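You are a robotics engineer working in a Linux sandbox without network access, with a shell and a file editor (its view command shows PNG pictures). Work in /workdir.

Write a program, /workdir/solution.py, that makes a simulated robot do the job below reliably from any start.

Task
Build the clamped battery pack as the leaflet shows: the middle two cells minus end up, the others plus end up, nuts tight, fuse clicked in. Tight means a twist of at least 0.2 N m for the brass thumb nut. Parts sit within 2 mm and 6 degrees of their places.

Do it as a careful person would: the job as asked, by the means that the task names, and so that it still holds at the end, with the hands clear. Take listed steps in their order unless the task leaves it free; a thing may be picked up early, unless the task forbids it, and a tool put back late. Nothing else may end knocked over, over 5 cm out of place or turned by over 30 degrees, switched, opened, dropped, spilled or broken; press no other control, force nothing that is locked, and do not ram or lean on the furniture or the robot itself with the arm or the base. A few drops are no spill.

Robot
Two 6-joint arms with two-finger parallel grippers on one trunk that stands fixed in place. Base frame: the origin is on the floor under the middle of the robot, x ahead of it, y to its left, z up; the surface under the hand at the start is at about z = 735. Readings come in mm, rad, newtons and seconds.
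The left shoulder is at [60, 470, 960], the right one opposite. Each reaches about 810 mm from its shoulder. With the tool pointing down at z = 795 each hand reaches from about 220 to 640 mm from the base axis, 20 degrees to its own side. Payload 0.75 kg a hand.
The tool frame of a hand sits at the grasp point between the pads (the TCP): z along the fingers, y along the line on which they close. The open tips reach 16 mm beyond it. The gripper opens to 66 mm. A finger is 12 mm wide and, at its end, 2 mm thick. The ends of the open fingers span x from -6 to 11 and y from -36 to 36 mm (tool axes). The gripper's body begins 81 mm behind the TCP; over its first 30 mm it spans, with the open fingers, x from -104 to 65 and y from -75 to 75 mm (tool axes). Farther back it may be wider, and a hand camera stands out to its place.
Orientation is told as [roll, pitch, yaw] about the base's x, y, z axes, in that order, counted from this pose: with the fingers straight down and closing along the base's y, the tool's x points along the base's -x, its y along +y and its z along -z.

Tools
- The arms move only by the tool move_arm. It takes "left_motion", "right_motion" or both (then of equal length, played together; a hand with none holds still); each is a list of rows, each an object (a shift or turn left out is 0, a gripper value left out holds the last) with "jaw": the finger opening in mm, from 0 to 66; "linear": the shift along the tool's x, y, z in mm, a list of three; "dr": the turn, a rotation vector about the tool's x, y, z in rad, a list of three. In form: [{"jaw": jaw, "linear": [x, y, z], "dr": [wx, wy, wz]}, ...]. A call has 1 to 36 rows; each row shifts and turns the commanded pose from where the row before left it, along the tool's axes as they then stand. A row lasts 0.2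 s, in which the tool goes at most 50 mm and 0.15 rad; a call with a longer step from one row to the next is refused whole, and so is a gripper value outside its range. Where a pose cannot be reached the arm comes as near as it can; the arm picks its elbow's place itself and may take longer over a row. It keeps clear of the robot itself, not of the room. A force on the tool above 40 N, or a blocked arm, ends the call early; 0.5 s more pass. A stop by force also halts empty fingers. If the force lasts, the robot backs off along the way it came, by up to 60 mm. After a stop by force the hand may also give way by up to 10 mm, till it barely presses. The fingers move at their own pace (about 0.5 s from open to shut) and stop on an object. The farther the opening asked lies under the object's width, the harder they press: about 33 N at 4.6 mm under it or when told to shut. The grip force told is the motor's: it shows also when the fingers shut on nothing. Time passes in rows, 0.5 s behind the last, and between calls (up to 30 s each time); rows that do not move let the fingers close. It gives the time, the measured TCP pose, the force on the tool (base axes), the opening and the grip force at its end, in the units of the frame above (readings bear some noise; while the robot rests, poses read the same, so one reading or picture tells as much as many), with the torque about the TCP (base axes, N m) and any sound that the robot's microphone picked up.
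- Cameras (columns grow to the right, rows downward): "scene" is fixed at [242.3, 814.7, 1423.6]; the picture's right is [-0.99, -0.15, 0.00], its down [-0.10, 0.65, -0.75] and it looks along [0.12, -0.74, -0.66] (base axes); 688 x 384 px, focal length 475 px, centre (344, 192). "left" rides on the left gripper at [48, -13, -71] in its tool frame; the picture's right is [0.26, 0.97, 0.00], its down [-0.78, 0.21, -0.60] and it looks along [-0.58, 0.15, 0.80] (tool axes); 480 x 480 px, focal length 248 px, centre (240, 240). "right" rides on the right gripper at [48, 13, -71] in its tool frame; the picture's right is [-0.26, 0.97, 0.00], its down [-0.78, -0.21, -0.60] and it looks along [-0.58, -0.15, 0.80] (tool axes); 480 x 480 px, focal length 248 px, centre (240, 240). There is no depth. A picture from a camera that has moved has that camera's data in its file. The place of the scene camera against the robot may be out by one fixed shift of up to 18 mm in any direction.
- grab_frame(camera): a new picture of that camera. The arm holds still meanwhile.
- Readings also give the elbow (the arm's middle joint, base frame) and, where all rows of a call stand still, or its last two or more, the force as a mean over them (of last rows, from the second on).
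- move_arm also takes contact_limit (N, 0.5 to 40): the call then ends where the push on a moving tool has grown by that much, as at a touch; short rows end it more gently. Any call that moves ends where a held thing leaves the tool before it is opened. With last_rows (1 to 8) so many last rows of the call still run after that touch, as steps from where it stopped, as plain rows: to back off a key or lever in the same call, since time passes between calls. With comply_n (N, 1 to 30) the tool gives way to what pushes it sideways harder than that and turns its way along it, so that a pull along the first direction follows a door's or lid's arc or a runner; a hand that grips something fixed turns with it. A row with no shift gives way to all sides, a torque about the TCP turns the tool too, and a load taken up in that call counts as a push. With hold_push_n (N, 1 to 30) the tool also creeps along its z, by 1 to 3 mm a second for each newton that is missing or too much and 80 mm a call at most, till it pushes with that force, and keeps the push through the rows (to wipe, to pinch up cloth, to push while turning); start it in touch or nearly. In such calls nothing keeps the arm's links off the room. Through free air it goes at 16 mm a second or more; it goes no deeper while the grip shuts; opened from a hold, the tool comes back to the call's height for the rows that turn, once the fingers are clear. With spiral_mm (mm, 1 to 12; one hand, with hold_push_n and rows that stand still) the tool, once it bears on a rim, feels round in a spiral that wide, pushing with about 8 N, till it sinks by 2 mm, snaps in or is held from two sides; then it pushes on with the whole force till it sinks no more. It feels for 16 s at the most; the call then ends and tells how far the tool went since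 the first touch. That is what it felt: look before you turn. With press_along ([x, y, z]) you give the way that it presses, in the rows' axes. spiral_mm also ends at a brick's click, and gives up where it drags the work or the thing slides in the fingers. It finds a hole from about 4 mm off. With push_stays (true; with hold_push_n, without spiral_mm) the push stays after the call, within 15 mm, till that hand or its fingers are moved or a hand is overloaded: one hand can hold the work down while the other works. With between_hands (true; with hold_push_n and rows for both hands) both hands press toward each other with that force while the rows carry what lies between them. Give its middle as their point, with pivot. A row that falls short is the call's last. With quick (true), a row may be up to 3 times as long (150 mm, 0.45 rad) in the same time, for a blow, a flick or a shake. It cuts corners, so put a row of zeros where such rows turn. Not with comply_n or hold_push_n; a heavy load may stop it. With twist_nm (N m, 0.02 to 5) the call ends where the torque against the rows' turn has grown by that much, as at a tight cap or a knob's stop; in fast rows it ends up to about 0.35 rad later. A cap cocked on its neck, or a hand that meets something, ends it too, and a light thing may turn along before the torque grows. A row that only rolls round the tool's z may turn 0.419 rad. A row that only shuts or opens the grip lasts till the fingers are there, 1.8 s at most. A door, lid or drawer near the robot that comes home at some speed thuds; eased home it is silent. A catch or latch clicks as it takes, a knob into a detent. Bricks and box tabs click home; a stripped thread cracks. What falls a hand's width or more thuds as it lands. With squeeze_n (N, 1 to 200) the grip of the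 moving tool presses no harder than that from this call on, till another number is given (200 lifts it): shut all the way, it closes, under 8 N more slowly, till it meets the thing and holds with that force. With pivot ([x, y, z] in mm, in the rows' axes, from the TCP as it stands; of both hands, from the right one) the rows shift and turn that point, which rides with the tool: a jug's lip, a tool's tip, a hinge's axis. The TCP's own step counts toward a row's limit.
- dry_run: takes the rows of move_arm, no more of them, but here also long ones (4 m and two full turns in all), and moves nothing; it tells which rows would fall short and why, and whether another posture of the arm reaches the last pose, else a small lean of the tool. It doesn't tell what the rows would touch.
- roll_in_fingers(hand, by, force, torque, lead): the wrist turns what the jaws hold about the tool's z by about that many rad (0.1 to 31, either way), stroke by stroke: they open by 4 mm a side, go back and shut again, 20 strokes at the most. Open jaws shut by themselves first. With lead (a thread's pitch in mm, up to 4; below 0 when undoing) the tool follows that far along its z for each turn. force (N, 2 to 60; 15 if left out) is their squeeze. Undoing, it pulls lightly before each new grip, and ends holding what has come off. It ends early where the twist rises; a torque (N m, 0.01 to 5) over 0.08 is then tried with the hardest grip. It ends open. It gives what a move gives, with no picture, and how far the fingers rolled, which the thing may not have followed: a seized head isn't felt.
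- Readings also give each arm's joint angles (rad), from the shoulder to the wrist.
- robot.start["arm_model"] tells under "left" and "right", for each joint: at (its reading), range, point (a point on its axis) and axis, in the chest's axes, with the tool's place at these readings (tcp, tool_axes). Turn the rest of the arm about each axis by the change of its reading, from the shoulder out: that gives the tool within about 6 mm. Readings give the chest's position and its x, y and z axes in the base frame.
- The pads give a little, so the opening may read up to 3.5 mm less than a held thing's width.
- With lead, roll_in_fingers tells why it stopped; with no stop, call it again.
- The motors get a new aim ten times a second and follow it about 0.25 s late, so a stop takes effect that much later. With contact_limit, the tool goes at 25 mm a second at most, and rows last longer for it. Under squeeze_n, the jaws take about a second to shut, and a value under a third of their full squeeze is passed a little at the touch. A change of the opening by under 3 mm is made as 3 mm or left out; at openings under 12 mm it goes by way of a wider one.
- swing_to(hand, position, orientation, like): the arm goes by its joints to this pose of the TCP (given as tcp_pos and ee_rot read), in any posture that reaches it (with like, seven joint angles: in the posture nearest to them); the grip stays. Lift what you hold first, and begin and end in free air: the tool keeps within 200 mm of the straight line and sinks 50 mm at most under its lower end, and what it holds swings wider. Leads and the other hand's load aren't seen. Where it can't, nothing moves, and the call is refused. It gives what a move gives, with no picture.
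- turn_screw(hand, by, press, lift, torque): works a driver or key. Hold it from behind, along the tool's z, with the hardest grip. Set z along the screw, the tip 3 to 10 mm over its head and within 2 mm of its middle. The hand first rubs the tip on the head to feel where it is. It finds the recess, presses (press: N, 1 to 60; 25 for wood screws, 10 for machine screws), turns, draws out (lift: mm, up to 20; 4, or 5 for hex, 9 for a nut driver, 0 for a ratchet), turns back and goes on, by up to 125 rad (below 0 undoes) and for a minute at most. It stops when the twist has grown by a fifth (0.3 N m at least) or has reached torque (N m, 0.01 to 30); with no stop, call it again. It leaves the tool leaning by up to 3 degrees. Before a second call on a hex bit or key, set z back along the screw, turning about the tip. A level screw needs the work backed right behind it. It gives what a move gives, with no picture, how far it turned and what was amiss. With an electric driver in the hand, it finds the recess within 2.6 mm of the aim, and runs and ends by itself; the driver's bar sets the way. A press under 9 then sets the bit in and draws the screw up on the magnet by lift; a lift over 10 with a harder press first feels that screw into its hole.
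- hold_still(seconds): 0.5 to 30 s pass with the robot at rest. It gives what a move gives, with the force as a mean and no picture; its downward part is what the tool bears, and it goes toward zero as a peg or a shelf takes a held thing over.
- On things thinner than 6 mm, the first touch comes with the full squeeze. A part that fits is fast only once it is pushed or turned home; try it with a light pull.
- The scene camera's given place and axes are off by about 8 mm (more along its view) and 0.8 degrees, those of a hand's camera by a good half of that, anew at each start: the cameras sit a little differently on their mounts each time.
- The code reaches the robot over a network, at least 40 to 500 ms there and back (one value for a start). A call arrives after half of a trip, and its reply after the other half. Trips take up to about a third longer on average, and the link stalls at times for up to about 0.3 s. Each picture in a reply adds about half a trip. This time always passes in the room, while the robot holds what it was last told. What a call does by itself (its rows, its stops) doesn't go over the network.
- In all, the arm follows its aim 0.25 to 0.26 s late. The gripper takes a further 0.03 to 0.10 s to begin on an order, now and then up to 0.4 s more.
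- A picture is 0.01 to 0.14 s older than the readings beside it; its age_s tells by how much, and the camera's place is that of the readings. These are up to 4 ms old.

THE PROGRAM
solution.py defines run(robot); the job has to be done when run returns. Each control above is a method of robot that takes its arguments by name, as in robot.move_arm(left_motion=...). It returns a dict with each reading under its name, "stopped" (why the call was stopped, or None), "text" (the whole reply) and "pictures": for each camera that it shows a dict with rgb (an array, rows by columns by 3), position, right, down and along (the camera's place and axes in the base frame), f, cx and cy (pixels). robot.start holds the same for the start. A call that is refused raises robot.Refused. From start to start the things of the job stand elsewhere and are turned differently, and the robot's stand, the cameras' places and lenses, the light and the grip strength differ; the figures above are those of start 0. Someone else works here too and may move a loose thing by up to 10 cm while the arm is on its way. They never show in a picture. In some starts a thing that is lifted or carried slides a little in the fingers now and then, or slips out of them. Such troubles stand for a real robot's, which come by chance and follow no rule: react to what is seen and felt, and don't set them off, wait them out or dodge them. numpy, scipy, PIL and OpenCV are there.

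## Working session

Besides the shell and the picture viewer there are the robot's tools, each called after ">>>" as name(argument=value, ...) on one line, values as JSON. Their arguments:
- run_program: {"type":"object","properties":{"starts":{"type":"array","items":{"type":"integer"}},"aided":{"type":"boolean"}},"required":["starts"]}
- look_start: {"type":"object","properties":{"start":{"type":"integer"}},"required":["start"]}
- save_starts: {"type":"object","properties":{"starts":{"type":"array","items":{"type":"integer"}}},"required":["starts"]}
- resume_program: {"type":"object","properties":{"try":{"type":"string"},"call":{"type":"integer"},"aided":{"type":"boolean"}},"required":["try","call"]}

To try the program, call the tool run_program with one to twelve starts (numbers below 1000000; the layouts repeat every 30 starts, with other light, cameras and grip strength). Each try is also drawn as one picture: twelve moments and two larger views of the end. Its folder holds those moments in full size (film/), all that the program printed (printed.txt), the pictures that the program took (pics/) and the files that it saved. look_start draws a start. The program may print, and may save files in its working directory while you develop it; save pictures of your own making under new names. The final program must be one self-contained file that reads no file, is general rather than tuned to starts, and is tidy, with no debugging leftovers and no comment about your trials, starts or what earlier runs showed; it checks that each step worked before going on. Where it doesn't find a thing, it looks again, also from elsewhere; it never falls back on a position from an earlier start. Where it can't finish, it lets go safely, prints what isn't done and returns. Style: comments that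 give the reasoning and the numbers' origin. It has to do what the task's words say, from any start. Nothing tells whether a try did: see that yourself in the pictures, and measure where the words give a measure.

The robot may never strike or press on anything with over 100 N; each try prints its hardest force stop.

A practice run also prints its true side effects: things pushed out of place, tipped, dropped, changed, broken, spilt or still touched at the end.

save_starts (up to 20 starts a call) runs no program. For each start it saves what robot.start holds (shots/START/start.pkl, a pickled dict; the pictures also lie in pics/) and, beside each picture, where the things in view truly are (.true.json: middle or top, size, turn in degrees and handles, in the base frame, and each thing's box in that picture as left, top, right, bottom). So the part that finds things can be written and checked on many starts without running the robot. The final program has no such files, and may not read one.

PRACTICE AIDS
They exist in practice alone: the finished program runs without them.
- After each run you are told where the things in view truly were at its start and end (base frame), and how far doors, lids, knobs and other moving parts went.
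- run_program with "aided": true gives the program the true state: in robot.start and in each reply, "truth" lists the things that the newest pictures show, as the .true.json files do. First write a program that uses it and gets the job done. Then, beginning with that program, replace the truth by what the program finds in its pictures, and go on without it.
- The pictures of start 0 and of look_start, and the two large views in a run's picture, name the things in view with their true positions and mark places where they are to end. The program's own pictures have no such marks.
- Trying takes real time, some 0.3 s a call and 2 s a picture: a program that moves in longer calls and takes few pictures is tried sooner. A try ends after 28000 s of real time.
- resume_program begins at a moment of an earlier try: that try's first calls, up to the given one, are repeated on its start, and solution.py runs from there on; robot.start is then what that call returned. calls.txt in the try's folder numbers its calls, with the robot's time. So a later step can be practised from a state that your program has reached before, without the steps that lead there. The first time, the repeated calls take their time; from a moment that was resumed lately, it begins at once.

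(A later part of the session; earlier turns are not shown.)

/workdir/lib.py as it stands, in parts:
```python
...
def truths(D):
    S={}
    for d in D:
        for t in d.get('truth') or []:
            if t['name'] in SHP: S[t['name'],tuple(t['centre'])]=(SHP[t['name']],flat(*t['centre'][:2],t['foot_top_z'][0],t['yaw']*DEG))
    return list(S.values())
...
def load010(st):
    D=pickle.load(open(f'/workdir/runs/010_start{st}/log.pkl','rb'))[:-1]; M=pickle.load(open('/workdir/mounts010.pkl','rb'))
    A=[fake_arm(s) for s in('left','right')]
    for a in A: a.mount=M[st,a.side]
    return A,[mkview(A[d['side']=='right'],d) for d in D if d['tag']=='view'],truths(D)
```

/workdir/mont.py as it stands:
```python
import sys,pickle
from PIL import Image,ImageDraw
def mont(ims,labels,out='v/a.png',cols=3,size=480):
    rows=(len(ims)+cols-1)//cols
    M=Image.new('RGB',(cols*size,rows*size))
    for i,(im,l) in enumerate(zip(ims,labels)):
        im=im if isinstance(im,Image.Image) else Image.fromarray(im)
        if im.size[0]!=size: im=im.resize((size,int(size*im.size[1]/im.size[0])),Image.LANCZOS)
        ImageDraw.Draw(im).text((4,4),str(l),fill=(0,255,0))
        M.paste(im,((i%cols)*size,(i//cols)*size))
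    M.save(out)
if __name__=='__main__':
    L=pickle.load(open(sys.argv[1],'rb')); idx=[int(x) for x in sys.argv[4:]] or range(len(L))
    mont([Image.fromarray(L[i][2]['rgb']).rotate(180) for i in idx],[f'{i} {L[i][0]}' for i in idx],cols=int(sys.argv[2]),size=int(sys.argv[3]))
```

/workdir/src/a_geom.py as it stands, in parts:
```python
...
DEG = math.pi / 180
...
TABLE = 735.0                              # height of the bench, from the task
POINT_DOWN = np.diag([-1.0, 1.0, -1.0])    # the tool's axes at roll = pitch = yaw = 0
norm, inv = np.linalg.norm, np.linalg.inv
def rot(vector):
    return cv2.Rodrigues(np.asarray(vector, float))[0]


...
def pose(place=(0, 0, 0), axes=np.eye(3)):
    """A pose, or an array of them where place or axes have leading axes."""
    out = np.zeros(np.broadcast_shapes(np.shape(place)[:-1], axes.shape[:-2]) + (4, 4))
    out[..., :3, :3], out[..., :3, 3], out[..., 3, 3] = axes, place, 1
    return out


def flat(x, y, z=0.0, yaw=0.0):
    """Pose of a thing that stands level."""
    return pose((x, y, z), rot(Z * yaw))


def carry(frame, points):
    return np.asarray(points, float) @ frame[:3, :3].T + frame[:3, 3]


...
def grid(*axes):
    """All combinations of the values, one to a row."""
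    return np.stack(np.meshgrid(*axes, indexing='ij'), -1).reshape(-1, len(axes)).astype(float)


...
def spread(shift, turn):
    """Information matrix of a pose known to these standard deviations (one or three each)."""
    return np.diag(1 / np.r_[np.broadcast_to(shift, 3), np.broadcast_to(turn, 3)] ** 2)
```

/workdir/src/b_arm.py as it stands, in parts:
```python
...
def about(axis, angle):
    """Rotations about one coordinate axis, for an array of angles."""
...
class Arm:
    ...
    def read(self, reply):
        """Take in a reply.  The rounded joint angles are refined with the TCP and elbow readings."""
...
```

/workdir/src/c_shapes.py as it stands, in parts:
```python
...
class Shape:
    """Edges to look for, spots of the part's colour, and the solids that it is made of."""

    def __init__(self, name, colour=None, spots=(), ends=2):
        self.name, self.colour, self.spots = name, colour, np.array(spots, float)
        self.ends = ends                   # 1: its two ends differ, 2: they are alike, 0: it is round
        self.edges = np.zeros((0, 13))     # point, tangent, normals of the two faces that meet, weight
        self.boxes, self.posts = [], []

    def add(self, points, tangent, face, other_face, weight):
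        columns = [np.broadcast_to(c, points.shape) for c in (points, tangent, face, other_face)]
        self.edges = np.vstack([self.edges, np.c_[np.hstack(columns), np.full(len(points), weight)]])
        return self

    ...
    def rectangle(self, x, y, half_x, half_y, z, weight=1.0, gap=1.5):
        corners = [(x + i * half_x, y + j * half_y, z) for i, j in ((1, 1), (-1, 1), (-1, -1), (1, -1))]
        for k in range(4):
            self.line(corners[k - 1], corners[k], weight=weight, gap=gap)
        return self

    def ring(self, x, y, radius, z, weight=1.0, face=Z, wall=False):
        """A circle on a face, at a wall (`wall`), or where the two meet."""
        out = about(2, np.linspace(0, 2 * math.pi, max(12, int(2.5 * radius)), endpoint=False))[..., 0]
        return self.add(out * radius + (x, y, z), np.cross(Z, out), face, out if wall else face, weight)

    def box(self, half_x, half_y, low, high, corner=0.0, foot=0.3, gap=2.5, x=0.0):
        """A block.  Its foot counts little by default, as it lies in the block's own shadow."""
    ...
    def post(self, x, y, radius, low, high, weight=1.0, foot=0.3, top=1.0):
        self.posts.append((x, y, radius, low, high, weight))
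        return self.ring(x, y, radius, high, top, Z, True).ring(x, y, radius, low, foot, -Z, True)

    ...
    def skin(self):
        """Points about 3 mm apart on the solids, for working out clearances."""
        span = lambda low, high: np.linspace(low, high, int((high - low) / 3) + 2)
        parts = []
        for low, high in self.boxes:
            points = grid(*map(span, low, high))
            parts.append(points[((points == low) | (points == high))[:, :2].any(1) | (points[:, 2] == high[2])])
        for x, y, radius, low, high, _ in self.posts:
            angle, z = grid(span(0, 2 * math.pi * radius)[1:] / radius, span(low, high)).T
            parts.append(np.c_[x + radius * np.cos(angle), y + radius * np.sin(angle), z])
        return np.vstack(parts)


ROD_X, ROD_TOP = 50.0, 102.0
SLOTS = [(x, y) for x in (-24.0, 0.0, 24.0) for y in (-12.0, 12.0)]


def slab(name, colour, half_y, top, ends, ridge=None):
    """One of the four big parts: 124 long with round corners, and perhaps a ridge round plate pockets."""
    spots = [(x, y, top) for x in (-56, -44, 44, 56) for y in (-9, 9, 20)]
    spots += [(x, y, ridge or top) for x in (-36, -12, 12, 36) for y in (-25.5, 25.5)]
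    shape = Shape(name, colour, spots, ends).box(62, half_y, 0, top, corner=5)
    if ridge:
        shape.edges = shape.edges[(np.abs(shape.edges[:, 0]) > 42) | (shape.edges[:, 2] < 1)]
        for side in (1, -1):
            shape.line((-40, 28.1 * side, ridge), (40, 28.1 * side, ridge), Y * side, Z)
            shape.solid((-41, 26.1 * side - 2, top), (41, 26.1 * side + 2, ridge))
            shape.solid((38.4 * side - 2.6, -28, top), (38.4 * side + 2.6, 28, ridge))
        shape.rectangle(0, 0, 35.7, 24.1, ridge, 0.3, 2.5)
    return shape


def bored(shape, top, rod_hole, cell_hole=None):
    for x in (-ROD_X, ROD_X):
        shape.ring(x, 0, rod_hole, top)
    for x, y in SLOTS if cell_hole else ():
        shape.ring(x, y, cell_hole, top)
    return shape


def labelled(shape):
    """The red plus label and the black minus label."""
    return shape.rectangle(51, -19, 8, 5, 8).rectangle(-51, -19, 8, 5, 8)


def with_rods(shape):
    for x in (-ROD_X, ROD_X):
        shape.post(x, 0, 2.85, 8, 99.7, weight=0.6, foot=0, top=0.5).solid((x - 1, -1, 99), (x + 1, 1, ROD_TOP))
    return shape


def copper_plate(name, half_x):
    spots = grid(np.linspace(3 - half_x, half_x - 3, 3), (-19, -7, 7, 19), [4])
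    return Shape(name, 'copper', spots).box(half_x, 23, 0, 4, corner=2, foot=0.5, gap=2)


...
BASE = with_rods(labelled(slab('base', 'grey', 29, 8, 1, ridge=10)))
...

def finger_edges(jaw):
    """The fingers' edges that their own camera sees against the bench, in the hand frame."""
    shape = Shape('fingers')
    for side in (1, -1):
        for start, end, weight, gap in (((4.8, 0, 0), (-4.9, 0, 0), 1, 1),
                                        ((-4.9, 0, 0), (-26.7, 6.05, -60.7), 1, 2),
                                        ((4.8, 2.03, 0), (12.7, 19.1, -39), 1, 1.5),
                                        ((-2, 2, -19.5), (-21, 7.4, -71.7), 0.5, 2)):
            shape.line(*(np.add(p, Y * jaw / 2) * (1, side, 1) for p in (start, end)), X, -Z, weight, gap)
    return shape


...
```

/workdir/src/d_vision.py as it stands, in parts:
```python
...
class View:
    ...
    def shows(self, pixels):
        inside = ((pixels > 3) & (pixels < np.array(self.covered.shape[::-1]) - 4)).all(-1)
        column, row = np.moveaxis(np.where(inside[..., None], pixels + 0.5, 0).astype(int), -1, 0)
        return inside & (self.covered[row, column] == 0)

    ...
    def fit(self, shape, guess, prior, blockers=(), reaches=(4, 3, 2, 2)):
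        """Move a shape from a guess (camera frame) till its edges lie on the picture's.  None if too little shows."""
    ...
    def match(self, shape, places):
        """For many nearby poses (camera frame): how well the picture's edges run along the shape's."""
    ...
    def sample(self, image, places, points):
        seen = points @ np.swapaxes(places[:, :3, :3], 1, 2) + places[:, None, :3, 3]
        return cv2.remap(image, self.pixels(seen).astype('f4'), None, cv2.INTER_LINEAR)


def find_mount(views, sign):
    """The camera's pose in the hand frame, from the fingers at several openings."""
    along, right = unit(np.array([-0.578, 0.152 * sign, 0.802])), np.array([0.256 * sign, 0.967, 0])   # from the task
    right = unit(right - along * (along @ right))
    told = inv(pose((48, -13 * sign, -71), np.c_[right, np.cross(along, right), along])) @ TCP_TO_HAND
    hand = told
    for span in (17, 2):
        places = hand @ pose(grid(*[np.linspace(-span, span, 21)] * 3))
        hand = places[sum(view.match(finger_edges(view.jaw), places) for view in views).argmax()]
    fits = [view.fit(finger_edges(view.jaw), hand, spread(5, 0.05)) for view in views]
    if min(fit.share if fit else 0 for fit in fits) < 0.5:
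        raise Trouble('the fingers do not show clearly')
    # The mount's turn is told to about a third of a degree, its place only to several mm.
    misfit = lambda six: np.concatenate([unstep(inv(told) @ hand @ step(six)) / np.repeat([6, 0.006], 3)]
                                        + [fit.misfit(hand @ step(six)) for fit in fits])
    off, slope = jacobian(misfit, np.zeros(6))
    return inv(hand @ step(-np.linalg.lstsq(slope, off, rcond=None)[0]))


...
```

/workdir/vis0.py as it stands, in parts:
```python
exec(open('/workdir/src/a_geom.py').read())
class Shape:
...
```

View /workdir/v/a.png

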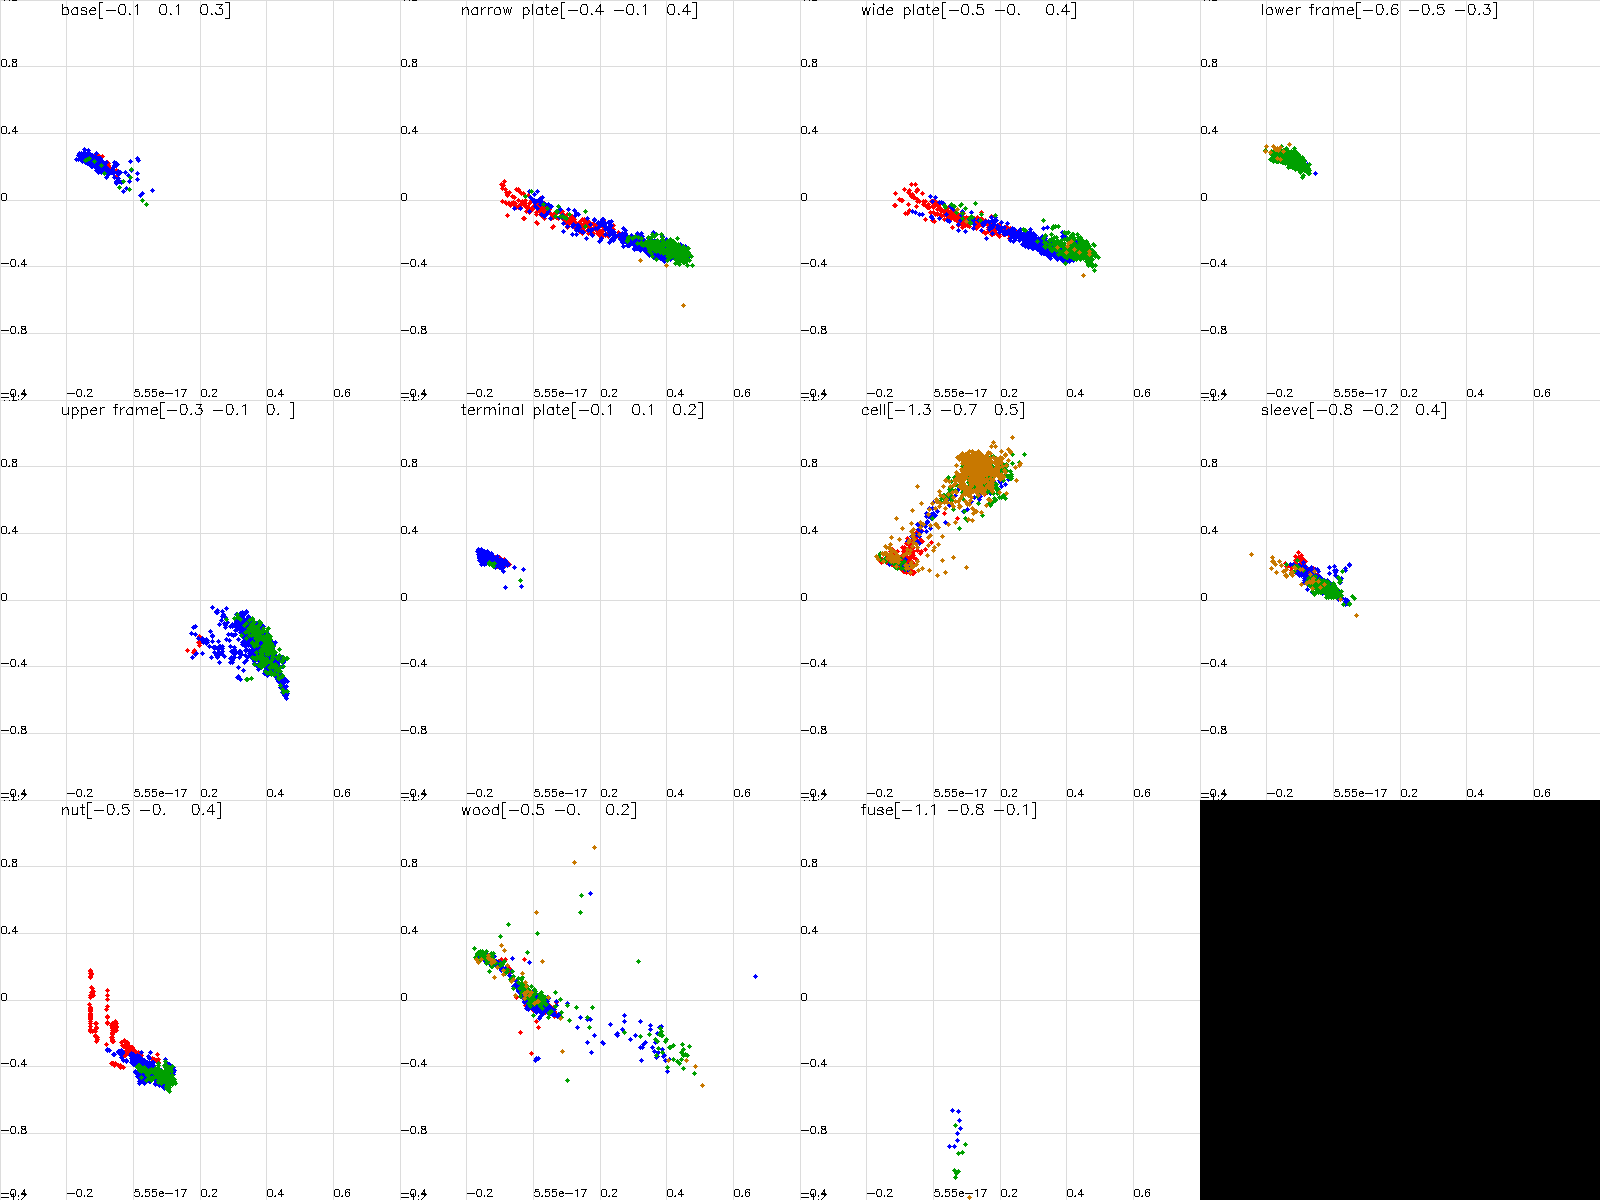

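```bash
cd /workdir
python3 - <<'E'
p='/workdir/src/c_shapes.py'
s=open(p).read()
s=s.replace('''    """Edges to look for, spots of the part's colour, and the solids that it is made of."""

    def __init__(self, name, colour=None, spots=(), ends=2):
        self.name, self.colour, self.spots = name, colour, np.array(spots, float)
''','''    """Edges to look for, and the solids that the part is made of."""

    def __init__(self, name, ends=2):
        self.name = name
''')
a=s.index("def slab("); b=s.index("    if ridge:")
s=s[:a]+'''def slab(name, half_y, top, ends, ridge=None):
    """One of the four big parts: 124 long with round corners, and perhaps a ridge round plate pockets."""
    shape = Shape(name, ends).box(62, half_y, 0, top, corner=5)
'''+s[b:]
a=s.index("def copper_plate("); b=s.index("def finger_edges")
s=s[:a]+'''BASE = with_rods(labelled(slab('base', 29, 8, 1, ridge=10)))
LOWER = bored(slab('lower frame', 28, 12, 2), 12, 4.1, 10)
UPPER = bored(slab('upper frame', 28, 7, 1, ridge=9), 7, 3.5, 9.5)
TERMINAL = bored(labelled(slab('terminal plate', 28, 8, 1)), 8, 3.5)
TERMINAL.box(17, 7, 8, 19, foot=1, gap=1.5).rectangle(0, 0, 11.2, 2, 19, 0.5)      # the fuse holder and its slot
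TERMINAL.post(24, 18.5, 4.3, 8, 15, top=0.3).post(-24, 18.5, 4.3, 8, 15, top=0.3)
NARROW = Shape('narrow plate').box(10.5, 23, 0, 4, corner=2, foot=0.5, gap=2)
WIDE = Shape('wide plate').box(22.5, 23, 0, 4, corner=2, foot=0.5, gap=2)
CELL = Shape('cell', 0).post(0, 0, 9, 0.5, 64, top=0.7).ring(0, 0, 7.5, 64.5)
SLEEVE = Shape('sleeve', 0).post(0, 0, 8, 0, 46).ring(0, 0, 3.6, 46).ring(0, 0, 3.6, 0, face=-Z)
NUT = Shape('nut', 0).post(0, 0, 12.3, 5, 14, foot=0.6).ring(0, 0, 2.6, 14, 2.0)
NUT.post(0, 0, 7, 0, 5, weight=0.2, foot=0, top=0)
FUSE = Shape('fuse').box(14.5, 4.5, 10, 30, foot=1, gap=1.5)
FUSE.box(4, 0.5, 0, 10, foot=1, gap=1.5, x=6).box(4, 0.5, 0, 10, foot=1, gap=1.5, x=-6)
SLABS = BASE, LOWER, UPPER, TERMINAL
COUNTS = {BASE: 1, LOWER: 1, UPPER: 1, TERMINAL: 1, WIDE: 2, NARROW: 2, CELL: 6, SLEEVE: 2, NUT: 2, FUSE: 1}


class Stance:
    """A way that a part can rest on the bench, and the pattern of colour that it then shows."""

    def __init__(self, shape, rests, pattern):
        self.shape, self.rests = shape, rests      # its possible poses in the pattern's frame
        self.pattern = pattern                     # (points, colour, weight); below 0 where it must not be
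        self.round = shape.ends == 0 and rests[0][2, 2] > 0.5


def oblong(colour, half_x, half_y, z):
    def rim(grow):
        corners = np.array([(1, 1), (-1, 1), (-1, -1), (1, -1), (1, 1)]) * (half_x + grow, half_y + grow)
        shares = np.linspace(0.1, 0.9, 5)[:, None]
        points = np.vstack([a + shares * (b - a) for a, b in zip(corners, corners[1:])])
        return np.c_[points, np.full(len(points), z)]
    return [(rim(-2.5), colour, 0.5), (rim(3), colour, -0.5)]


def circle(radius, z):
    return about(2, np.linspace(0, 2 * math.pi, 12, endpoint=False)) @ (radius, 0, z)


def washer(colour, radius, z):
    return [(circle(0.68 * radius, z), colour, 0.5), (circle(0.5, z), colour, -0.25),
            (circle(radius + 3, z), colour, -0.25)]


def lying(length, radius):
    """A thing on its side, its middle over the origin, pointing either way along x."""
    return [pose(Z * radius, rot(Z * turn) @ rot(Y * 90 * DEG) @ rot(Z * 90 * DEG)) @ pose(-Z * length / 2)
            for turn in (0, math.pi)]


EITHER_WAY = [pose(), flat(0, 0, 0, math.pi)]
RACK, BLOCK_FLOOR, FUSE_STAND = 12, 4, 6       # how high the rack, the cell block and the stand carry their parts
STANCES = [
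    Stance(UPPER, EITHER_WAY, oblong('orange', 62, 28, 7)),
    Stance(LOWER, [pose()], oblong('grey', 62, 28, 12)),
    Stance(BASE, EITHER_WAY, oblong('grey', 62, 29, 8)),
    Stance(TERMINAL, EITHER_WAY, oblong('grey', 62, 28, 8)),
    *(Stance(plate, [pose(Z * z)], oblong('orange', half, 23, z + 4))
      for plate, half in ((WIDE, 22.5), (NARROW, 10.5)) for z in (RACK, 0)),
    Stance(CELL, [pose(Z * BLOCK_FLOOR), pose()],
           [(circle(4.5, 68), 'white', 0.35), (circle(9.5, 68), 'white', -0.25),
            (grid([0], [0], np.arange(26, 42, 3)), 'purple', 0.4)]),
    Stance(CELL, lying(65, 9), oblong('purple', 29, 9, 9)),
    Stance(SLEEVE, [pose()], washer('white', 8, 46)),
    Stance(SLEEVE, lying(46, 8)[:1], oblong('white', 23, 8, 8)),
    Stance(NUT, [pose()], washer('yellow', 12.3, 14)),
    Stance(FUSE, [pose(Z * FUSE_STAND)], oblong('yellow', 14.5, 4.5, FUSE_STAND + 30)),
    Stance(FUSE, lying(40, 4.5), oblong('yellow', 10, 14.5, 9)),
]


'''+s[b:]
open(p,'w').write(s)

p='/workdir/src/d_vision.py'
s=open(p).read()
a=s.index("def find_mount")
s=s[:a].rstrip()+'''

    def sight(self, shape, guess, span, sink=1.0, lean=0.005, blockers=()):
        """Fit a thing that rests within `span` mm of a pose (base frame).

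        Its height and tilt are taken as known to `sink` mm and `lean` rad.
        """
        camera, middle = inv(self.camera), carry(guess, shape.middle)
        still = shape.ends == 0 and abs(guess[2, 2]) > 0.9
        across = np.linspace(-span, span, 13)
        turns = [0] if still else np.linspace(-1, 1, 7) * min(0.2, span / norm(shape.middle - shape.skin, axis=1).max())
        tries = grid(across, across, sink * np.array([-1.5, 0, 1.5] if sink > 3 else [0]), turns)
        places = camera @ pose(tries[:, :3] + middle, about(2, tries[:, 3])) @ pose(-middle) @ guess
        place = places[self.match(shape, places).argmax()]
        axes = np.kron(np.eye(2), (self.camera @ place)[:3, :3])
        prior = axes.T @ spread((span, span, sink), (lean, lean, 0.1)) @ axes
        return self.fit(shape, place, prior, [(other, camera @ at) for other, at in blockers],
                        (6, 4, 3, 2, 2) if sink > 3 else (3, 2, 2))

    @functools.cached_property
    def tint(self):
        """Log of red over green, of blue over green, and of brightness, each against the bench's wood."""
        red, green, blue = np.moveaxis(np.log(self.smooth + 4) - self.arm.wood, -1, 0)
        return red - green, blue - green, (red + green + blue) / 3

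    def colour(self, name):
        """1 where a pixel has this colour, -1 where not.  Limits lie between the parts' measured tints."""
        red, blue, bright = self.tint
        glare = self.smooth[..., 0] > 246        # on copper and brass, red saturates first
        has = {'grey': lambda: (blue > 0.13) & (blue < 0.42) & (red < -0.03),
               'white': lambda: (blue > 0.06) & (blue < 0.42) & (red < 0.03) & (bright > -0.35),
               'purple': lambda: blue > 0.48,
               'orange': lambda: (red > 0.13) & (blue < 0) | glare & (blue < 0.12),
               'yellow': lambda: (blue < -0.2) & (red < 0.22) | glare & (red < 0)}[name]()
        return (2 * has.astype('f4') - 1) * (1 - self.covered)

    def candidates(self, stance, least=0.4, reach=460):
        """Poses on the bench where a stance's pattern of colour shows, the best first."""
        camera, pitch = self.camera, 4 if stance.shape in SLABS else 2
        maps = {name: self.colour(name) for _, name, _ in stance.pattern}
        spots = grid(np.arange(*BENCH[0], pitch), np.arange(*BENCH[1], pitch), [TABLE])
        # First keep only the places that have some of the colour near them.
        points, name, _ = stance.pattern[0]
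        seen = carry(inv(camera), spots + points.mean(0))
        pixels = self.pixels(seen)
        keep = (norm(seen, axis=1) < reach) & (seen[:, 2] > 30) & (np.abs(pixels - self.centre) < self.centre).all(1)
        column, row = pixels[keep].astype(int).T
        spots = spots[keep][cv2.blur(maps[name], (15, 15))[row, column] > -0.8]
        scores, yaws = np.zeros(len(spots)), np.zeros(len(spots))
        for yaw in [0] if stance.round else np.arange(0, math.pi, (6 if pitch == 4 else 12) * DEG):
            for part in np.array_split(np.arange(len(spots)), len(spots) // 20000 + 1) if len(spots) else ():
                places = inv(camera) @ pose(spots[part], rot(Z * yaw))
                score = sum(weight * self.sample(maps[name], places, points).mean(1)
                            for points, name, weight in stance.pattern)
                yaws[part] = np.where(score > scores[part], yaw, yaws[part])
                scores[part] = np.maximum(score, scores[part])
        found = []
        while len(found) < 12 and scores.max(initial=0) > least:
            best = scores.argmax()
            found.append(flat(*spots[best], yaws[best]))
            scores[norm(spots - spots[best], axis=1) < 7 * pitch] = 0
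        return found


'''+s[a:]
open(p,'w').write(s)
p='/workdir/src/c_shapes.py'
s=open(p).read()
s=s.replace('''        return np.vstack(parts)


ROD_X''','''        return np.vstack(parts)

    @functools.cached_property
    def middle(self):
        return (self.skin.min(0) + self.skin.max(0)) / 2


ROD_X''')
open(p,'w').write(s)
p='/workdir/src/a_geom.py'
s=open(p).read()
s=s.replace("POINT_DOWN =","BENCH = (200, 760), (-440, 640)            # the stretch of it, in x and y, that is searched\nPOINT_DOWN =",1)
open(p,'w').write(s)
E
cat >> lib.py <<'E'
def setwood(A,V):
    for a in A:
        W=[]
        for v in V:
            if v.arm is a:
                c=carry(inv(v.camera),grid(np.arange(280,620,10),np.arange(0,350,10),[735])); uv=v.pixels(c); u=(uv[v.shows(uv)&(c[:,2]>10)]+.5).astype(int); W.append(v.smooth[u[:,1],u[:,0]])
        a.wood=np.median(np.log(np.vstack(W)+4),0).astype('f4')
E
cat > m18.py <<'E'
from lib import *
C=pickle.load(open('cal010.pkl','rb')); out={}
for st in map(int,sys.argv[1:]):
    A,V,T=load010(st)
    for a,e in zip(A,C[st][0]): a.errors=e
    setwood(A,V); R=[]; tt=[0,0]
    for i,v in enumerate(V):
        for k,s in enumerate(STANCES):
            t=time.time(); cs=v.candidates(s); tt[0]+=time.time()-t; t=time.time()
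            for c in cs:
                F=[f for f in[v.sight(s.shape,c@r,6,1.5,.01) for r in s.rests] if f]
                if F: f=max(F,key=lambda f:f.share); R.append((i,k,f.pose,f.share,f.length,sorted(x.share for x in F)[0]))
            tt[1]+=time.time()-t
    print(st,len(R),np.round(tt,1)); pickle.dump(R,open(f'v/det{st}.pkl','wb'))
    for k,s in enumerate(STANCES):
        cl=[]
        for r in sorted([r for r in R if r[1]==k and r[3]>.5],key=lambda r:-r[3]):
            m=carry(r[2],s.shape.middle)
            for c in cl:
                if norm(c[0][:2]-m[:2])<10: c[1].append(r[3]); break
            else: cl.append((m,[r[3]]))
        tr=[carry(t[1],s.shape.middle) for t in T if t[0] is s.shape]
        if cl: print(' ',s.shape.name,k,' '.join(('*' if any(norm(t[:2]-c[0][:2])<16 for t in tr) else '(%d,%d)'%tuple(c[0][:2]))+'/'.join('%d'%(x*99) for x in c[1][:4]) for c in cl[:9]))
E
python3 m18.py 4 7
```

```text
4 1395 [57.3 22.3]
  upper frame 0 *98/96/95/95
  lower frame 1 *99/99/98/98 (422,-17)70/61/60/54 (576,41)64/63/59/55 (423,293)59/55 (420,9)58
  base 2 *96/95/91/89 (425,-46)68 (578,41)68/66/65/64 (421,3)65 (722,133)56 (746,95)51 (427,248)51/50/50/49
  terminal plate 3 *98/97/95/94 (423,-21)75/66/63/58 (428,244)66/62/60/56
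  wide plate 4 *99/98/93/92 *98/97/92/92 (554,142)92/59 (341,126)80/63/62/60 (318,280)79/64/64/63 (344,102)77/63/60/59 (540,145)73/67/66/66 (597,-172)71 (556,226)68/62
  wide plate 5 *99/91/91/91 *97/94/93/91 (562,151)84/54/53/50 (340,130)84/80 (343,111)72/69/60 (607,-178)69/64/61 (550,151)65 (552,183)65/60/57 (319,285)63
  narrow plate 6 *99/99/99/89 *99/68/68 *95/88/88/83 (320,166)90/68/61/60 (540,133)88/77/77/52 (337,238)87/69/61/54 (370,511)85/54 (552,-381)83/72/69/66 (590,-175)83/76
  narrow plate 7 *97/95/93/93 (561,139)96 (335,241)95/76/70/68 (326,174)94/68/64/59 *89/85/85 (576,181)85 (549,138)80/77 (511,-395)80/79/79/73 (374,516)79
  cell 8 *90/86/80/72 *85/82/80/80 (441,-188)85 *84/78/60 *84/83/80/78 *81/81/81/80 *81/79/73/70 (719,-107)73/54 (429,-257)62/60
  cell 9 *80/50 (439,-269)76/76 (399,-263)75 (405,-208)74/73/51 (459,-190)70/60 (422,-266)69/64 (399,482)68 (412,-199)68 (754,-96)66
  sleeve 10 *99/99/97 *94/87/86 (434,-219)72/61 (402,-158)71/51 (387,-231)70 (390,-249)70/50 (391,-205)70/55 (684,86)69/62/56 (444,-160)68
  sleeve 11 (424,25)93/85/69/67 *85 (399,3)83 (598,33)82 (408,-140)81/55/53/51 (370,429)78 (510,526)75/73/60/50 (575,-1)74 *73
  nut 12 (571,-92)99/99/97/96 (503,-117)99/98/98/97 (745,-162)78 (752,-242)77 (756,-180)69 (334,89)60/51 (548,237)52 (594,-193)51
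  fuse 13 (605,-181)87/86/83 (593,-166)79/49 (584,-190)75/59 (381,88)67 (362,114)64 (373,406)62 (364,418)60/52 (528,196)60 (755,-135)60
  fuse 14 (507,-117)81 (337,103)68/63/60 (621,-186)65 (595,-180)64 (541,237)64/57/49 (384,427)63 (756,-247)63 (542,215)61 (750,-155)60
7 1012 [57.8 17. ]
  upper frame 0 *96/95/94
  lower frame 1 *99/98/97/97 (509,239)70/66/60/59 (338,23)64 (322,162)59/57/51 (376,338)54 (629,168)51
  base 2 *96/95/91/91 (510,239)75/69/68/63 (641,166)62 (400,385)50 (338,27)50 (629,163)49
  terminal plate 3 *99/97/96/95 (322,160)66/64/60/55 (400,383)63/59/55/54 (339,23)55
  wide plate 4 *99/76 *83 (273,360)79/52 (268,336)79/66/53 (515,367)78/61/58 (513,378)71/50 (305,511)60 (497,449)58
  wide plate 5 (492,449)79/66 *78/73 (270,343)78 *76 (520,378)73/70/70/49 (267,361)68/66 (531,380)68 (305,515)64
  narrow plate 6 *98/91/88 (519,355)88/83/76 (551,-186)86/75/68/67 *84 (527,-191)80/75/53/51 (528,363)78/57 (505,-192)75/74/68/63 (494,387)74/69 (478,441)74/61
  narrow plate 7 *96 (525,367)92/89/82/58 (267,359)89/86/86 (559,-189)88/73/70/68 (448,1)83/72 (535,371)82 (528,-189)81/66/66/50 (510,375)77/62/60/53 (517,-190)75/74/70/62
  cell 8 *92/92/92/73 *87/76/74/74 *86/84/76/67 *84/82/78/72 *81/80/75/63 *77/77/77/72 (321,-48)67 (299,-10)66 (359,-29)66
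  cell 9 (293,-31)84 (334,-13)81 (357,-53)76/70 (310,26)75 (321,95)75/64 (265,18)71 (665,256)71/64 (310,39)69/55 (268,6)69
  sleeve 10 *97/97/91/89 *93/92/86/83 (498,204)87 (338,0)77 (267,160)77/68 (287,35)76/63 (530,293)72 (332,-29)69/66 (343,-21)68
  sleeve 11 *85 (620,169)80 (621,179)78 *75 (375,161)74/67/66/64 (355,183)72 (617,140)72/71/60 (658,107)69/64/60 (268,152)69/50
  nut 12 (509,45)99/99/99/98 (555,29)99/99/97/97 (653,126)78/70 (662,205)76/65 (434,-5)65 (656,162)62/56 (428,-13)61 (450,23)56 (716,233)55
  fuse 13 (443,-3)99/98/96/93 (431,27)79/74 (439,-15)71/64 (634,137)70/60 (678,231)64 (628,127)61/50 (703,267)61 (445,35)61 (434,2)57
  fuse 14 (452,-12)74/62/61/60 (262,329)73 (727,235)72 (450,1)72/65/55/53 (438,-1)72/66/55/52 (752,313)65 (382,626)65 (441,-11)63 (509,49)62/59/51/49
```

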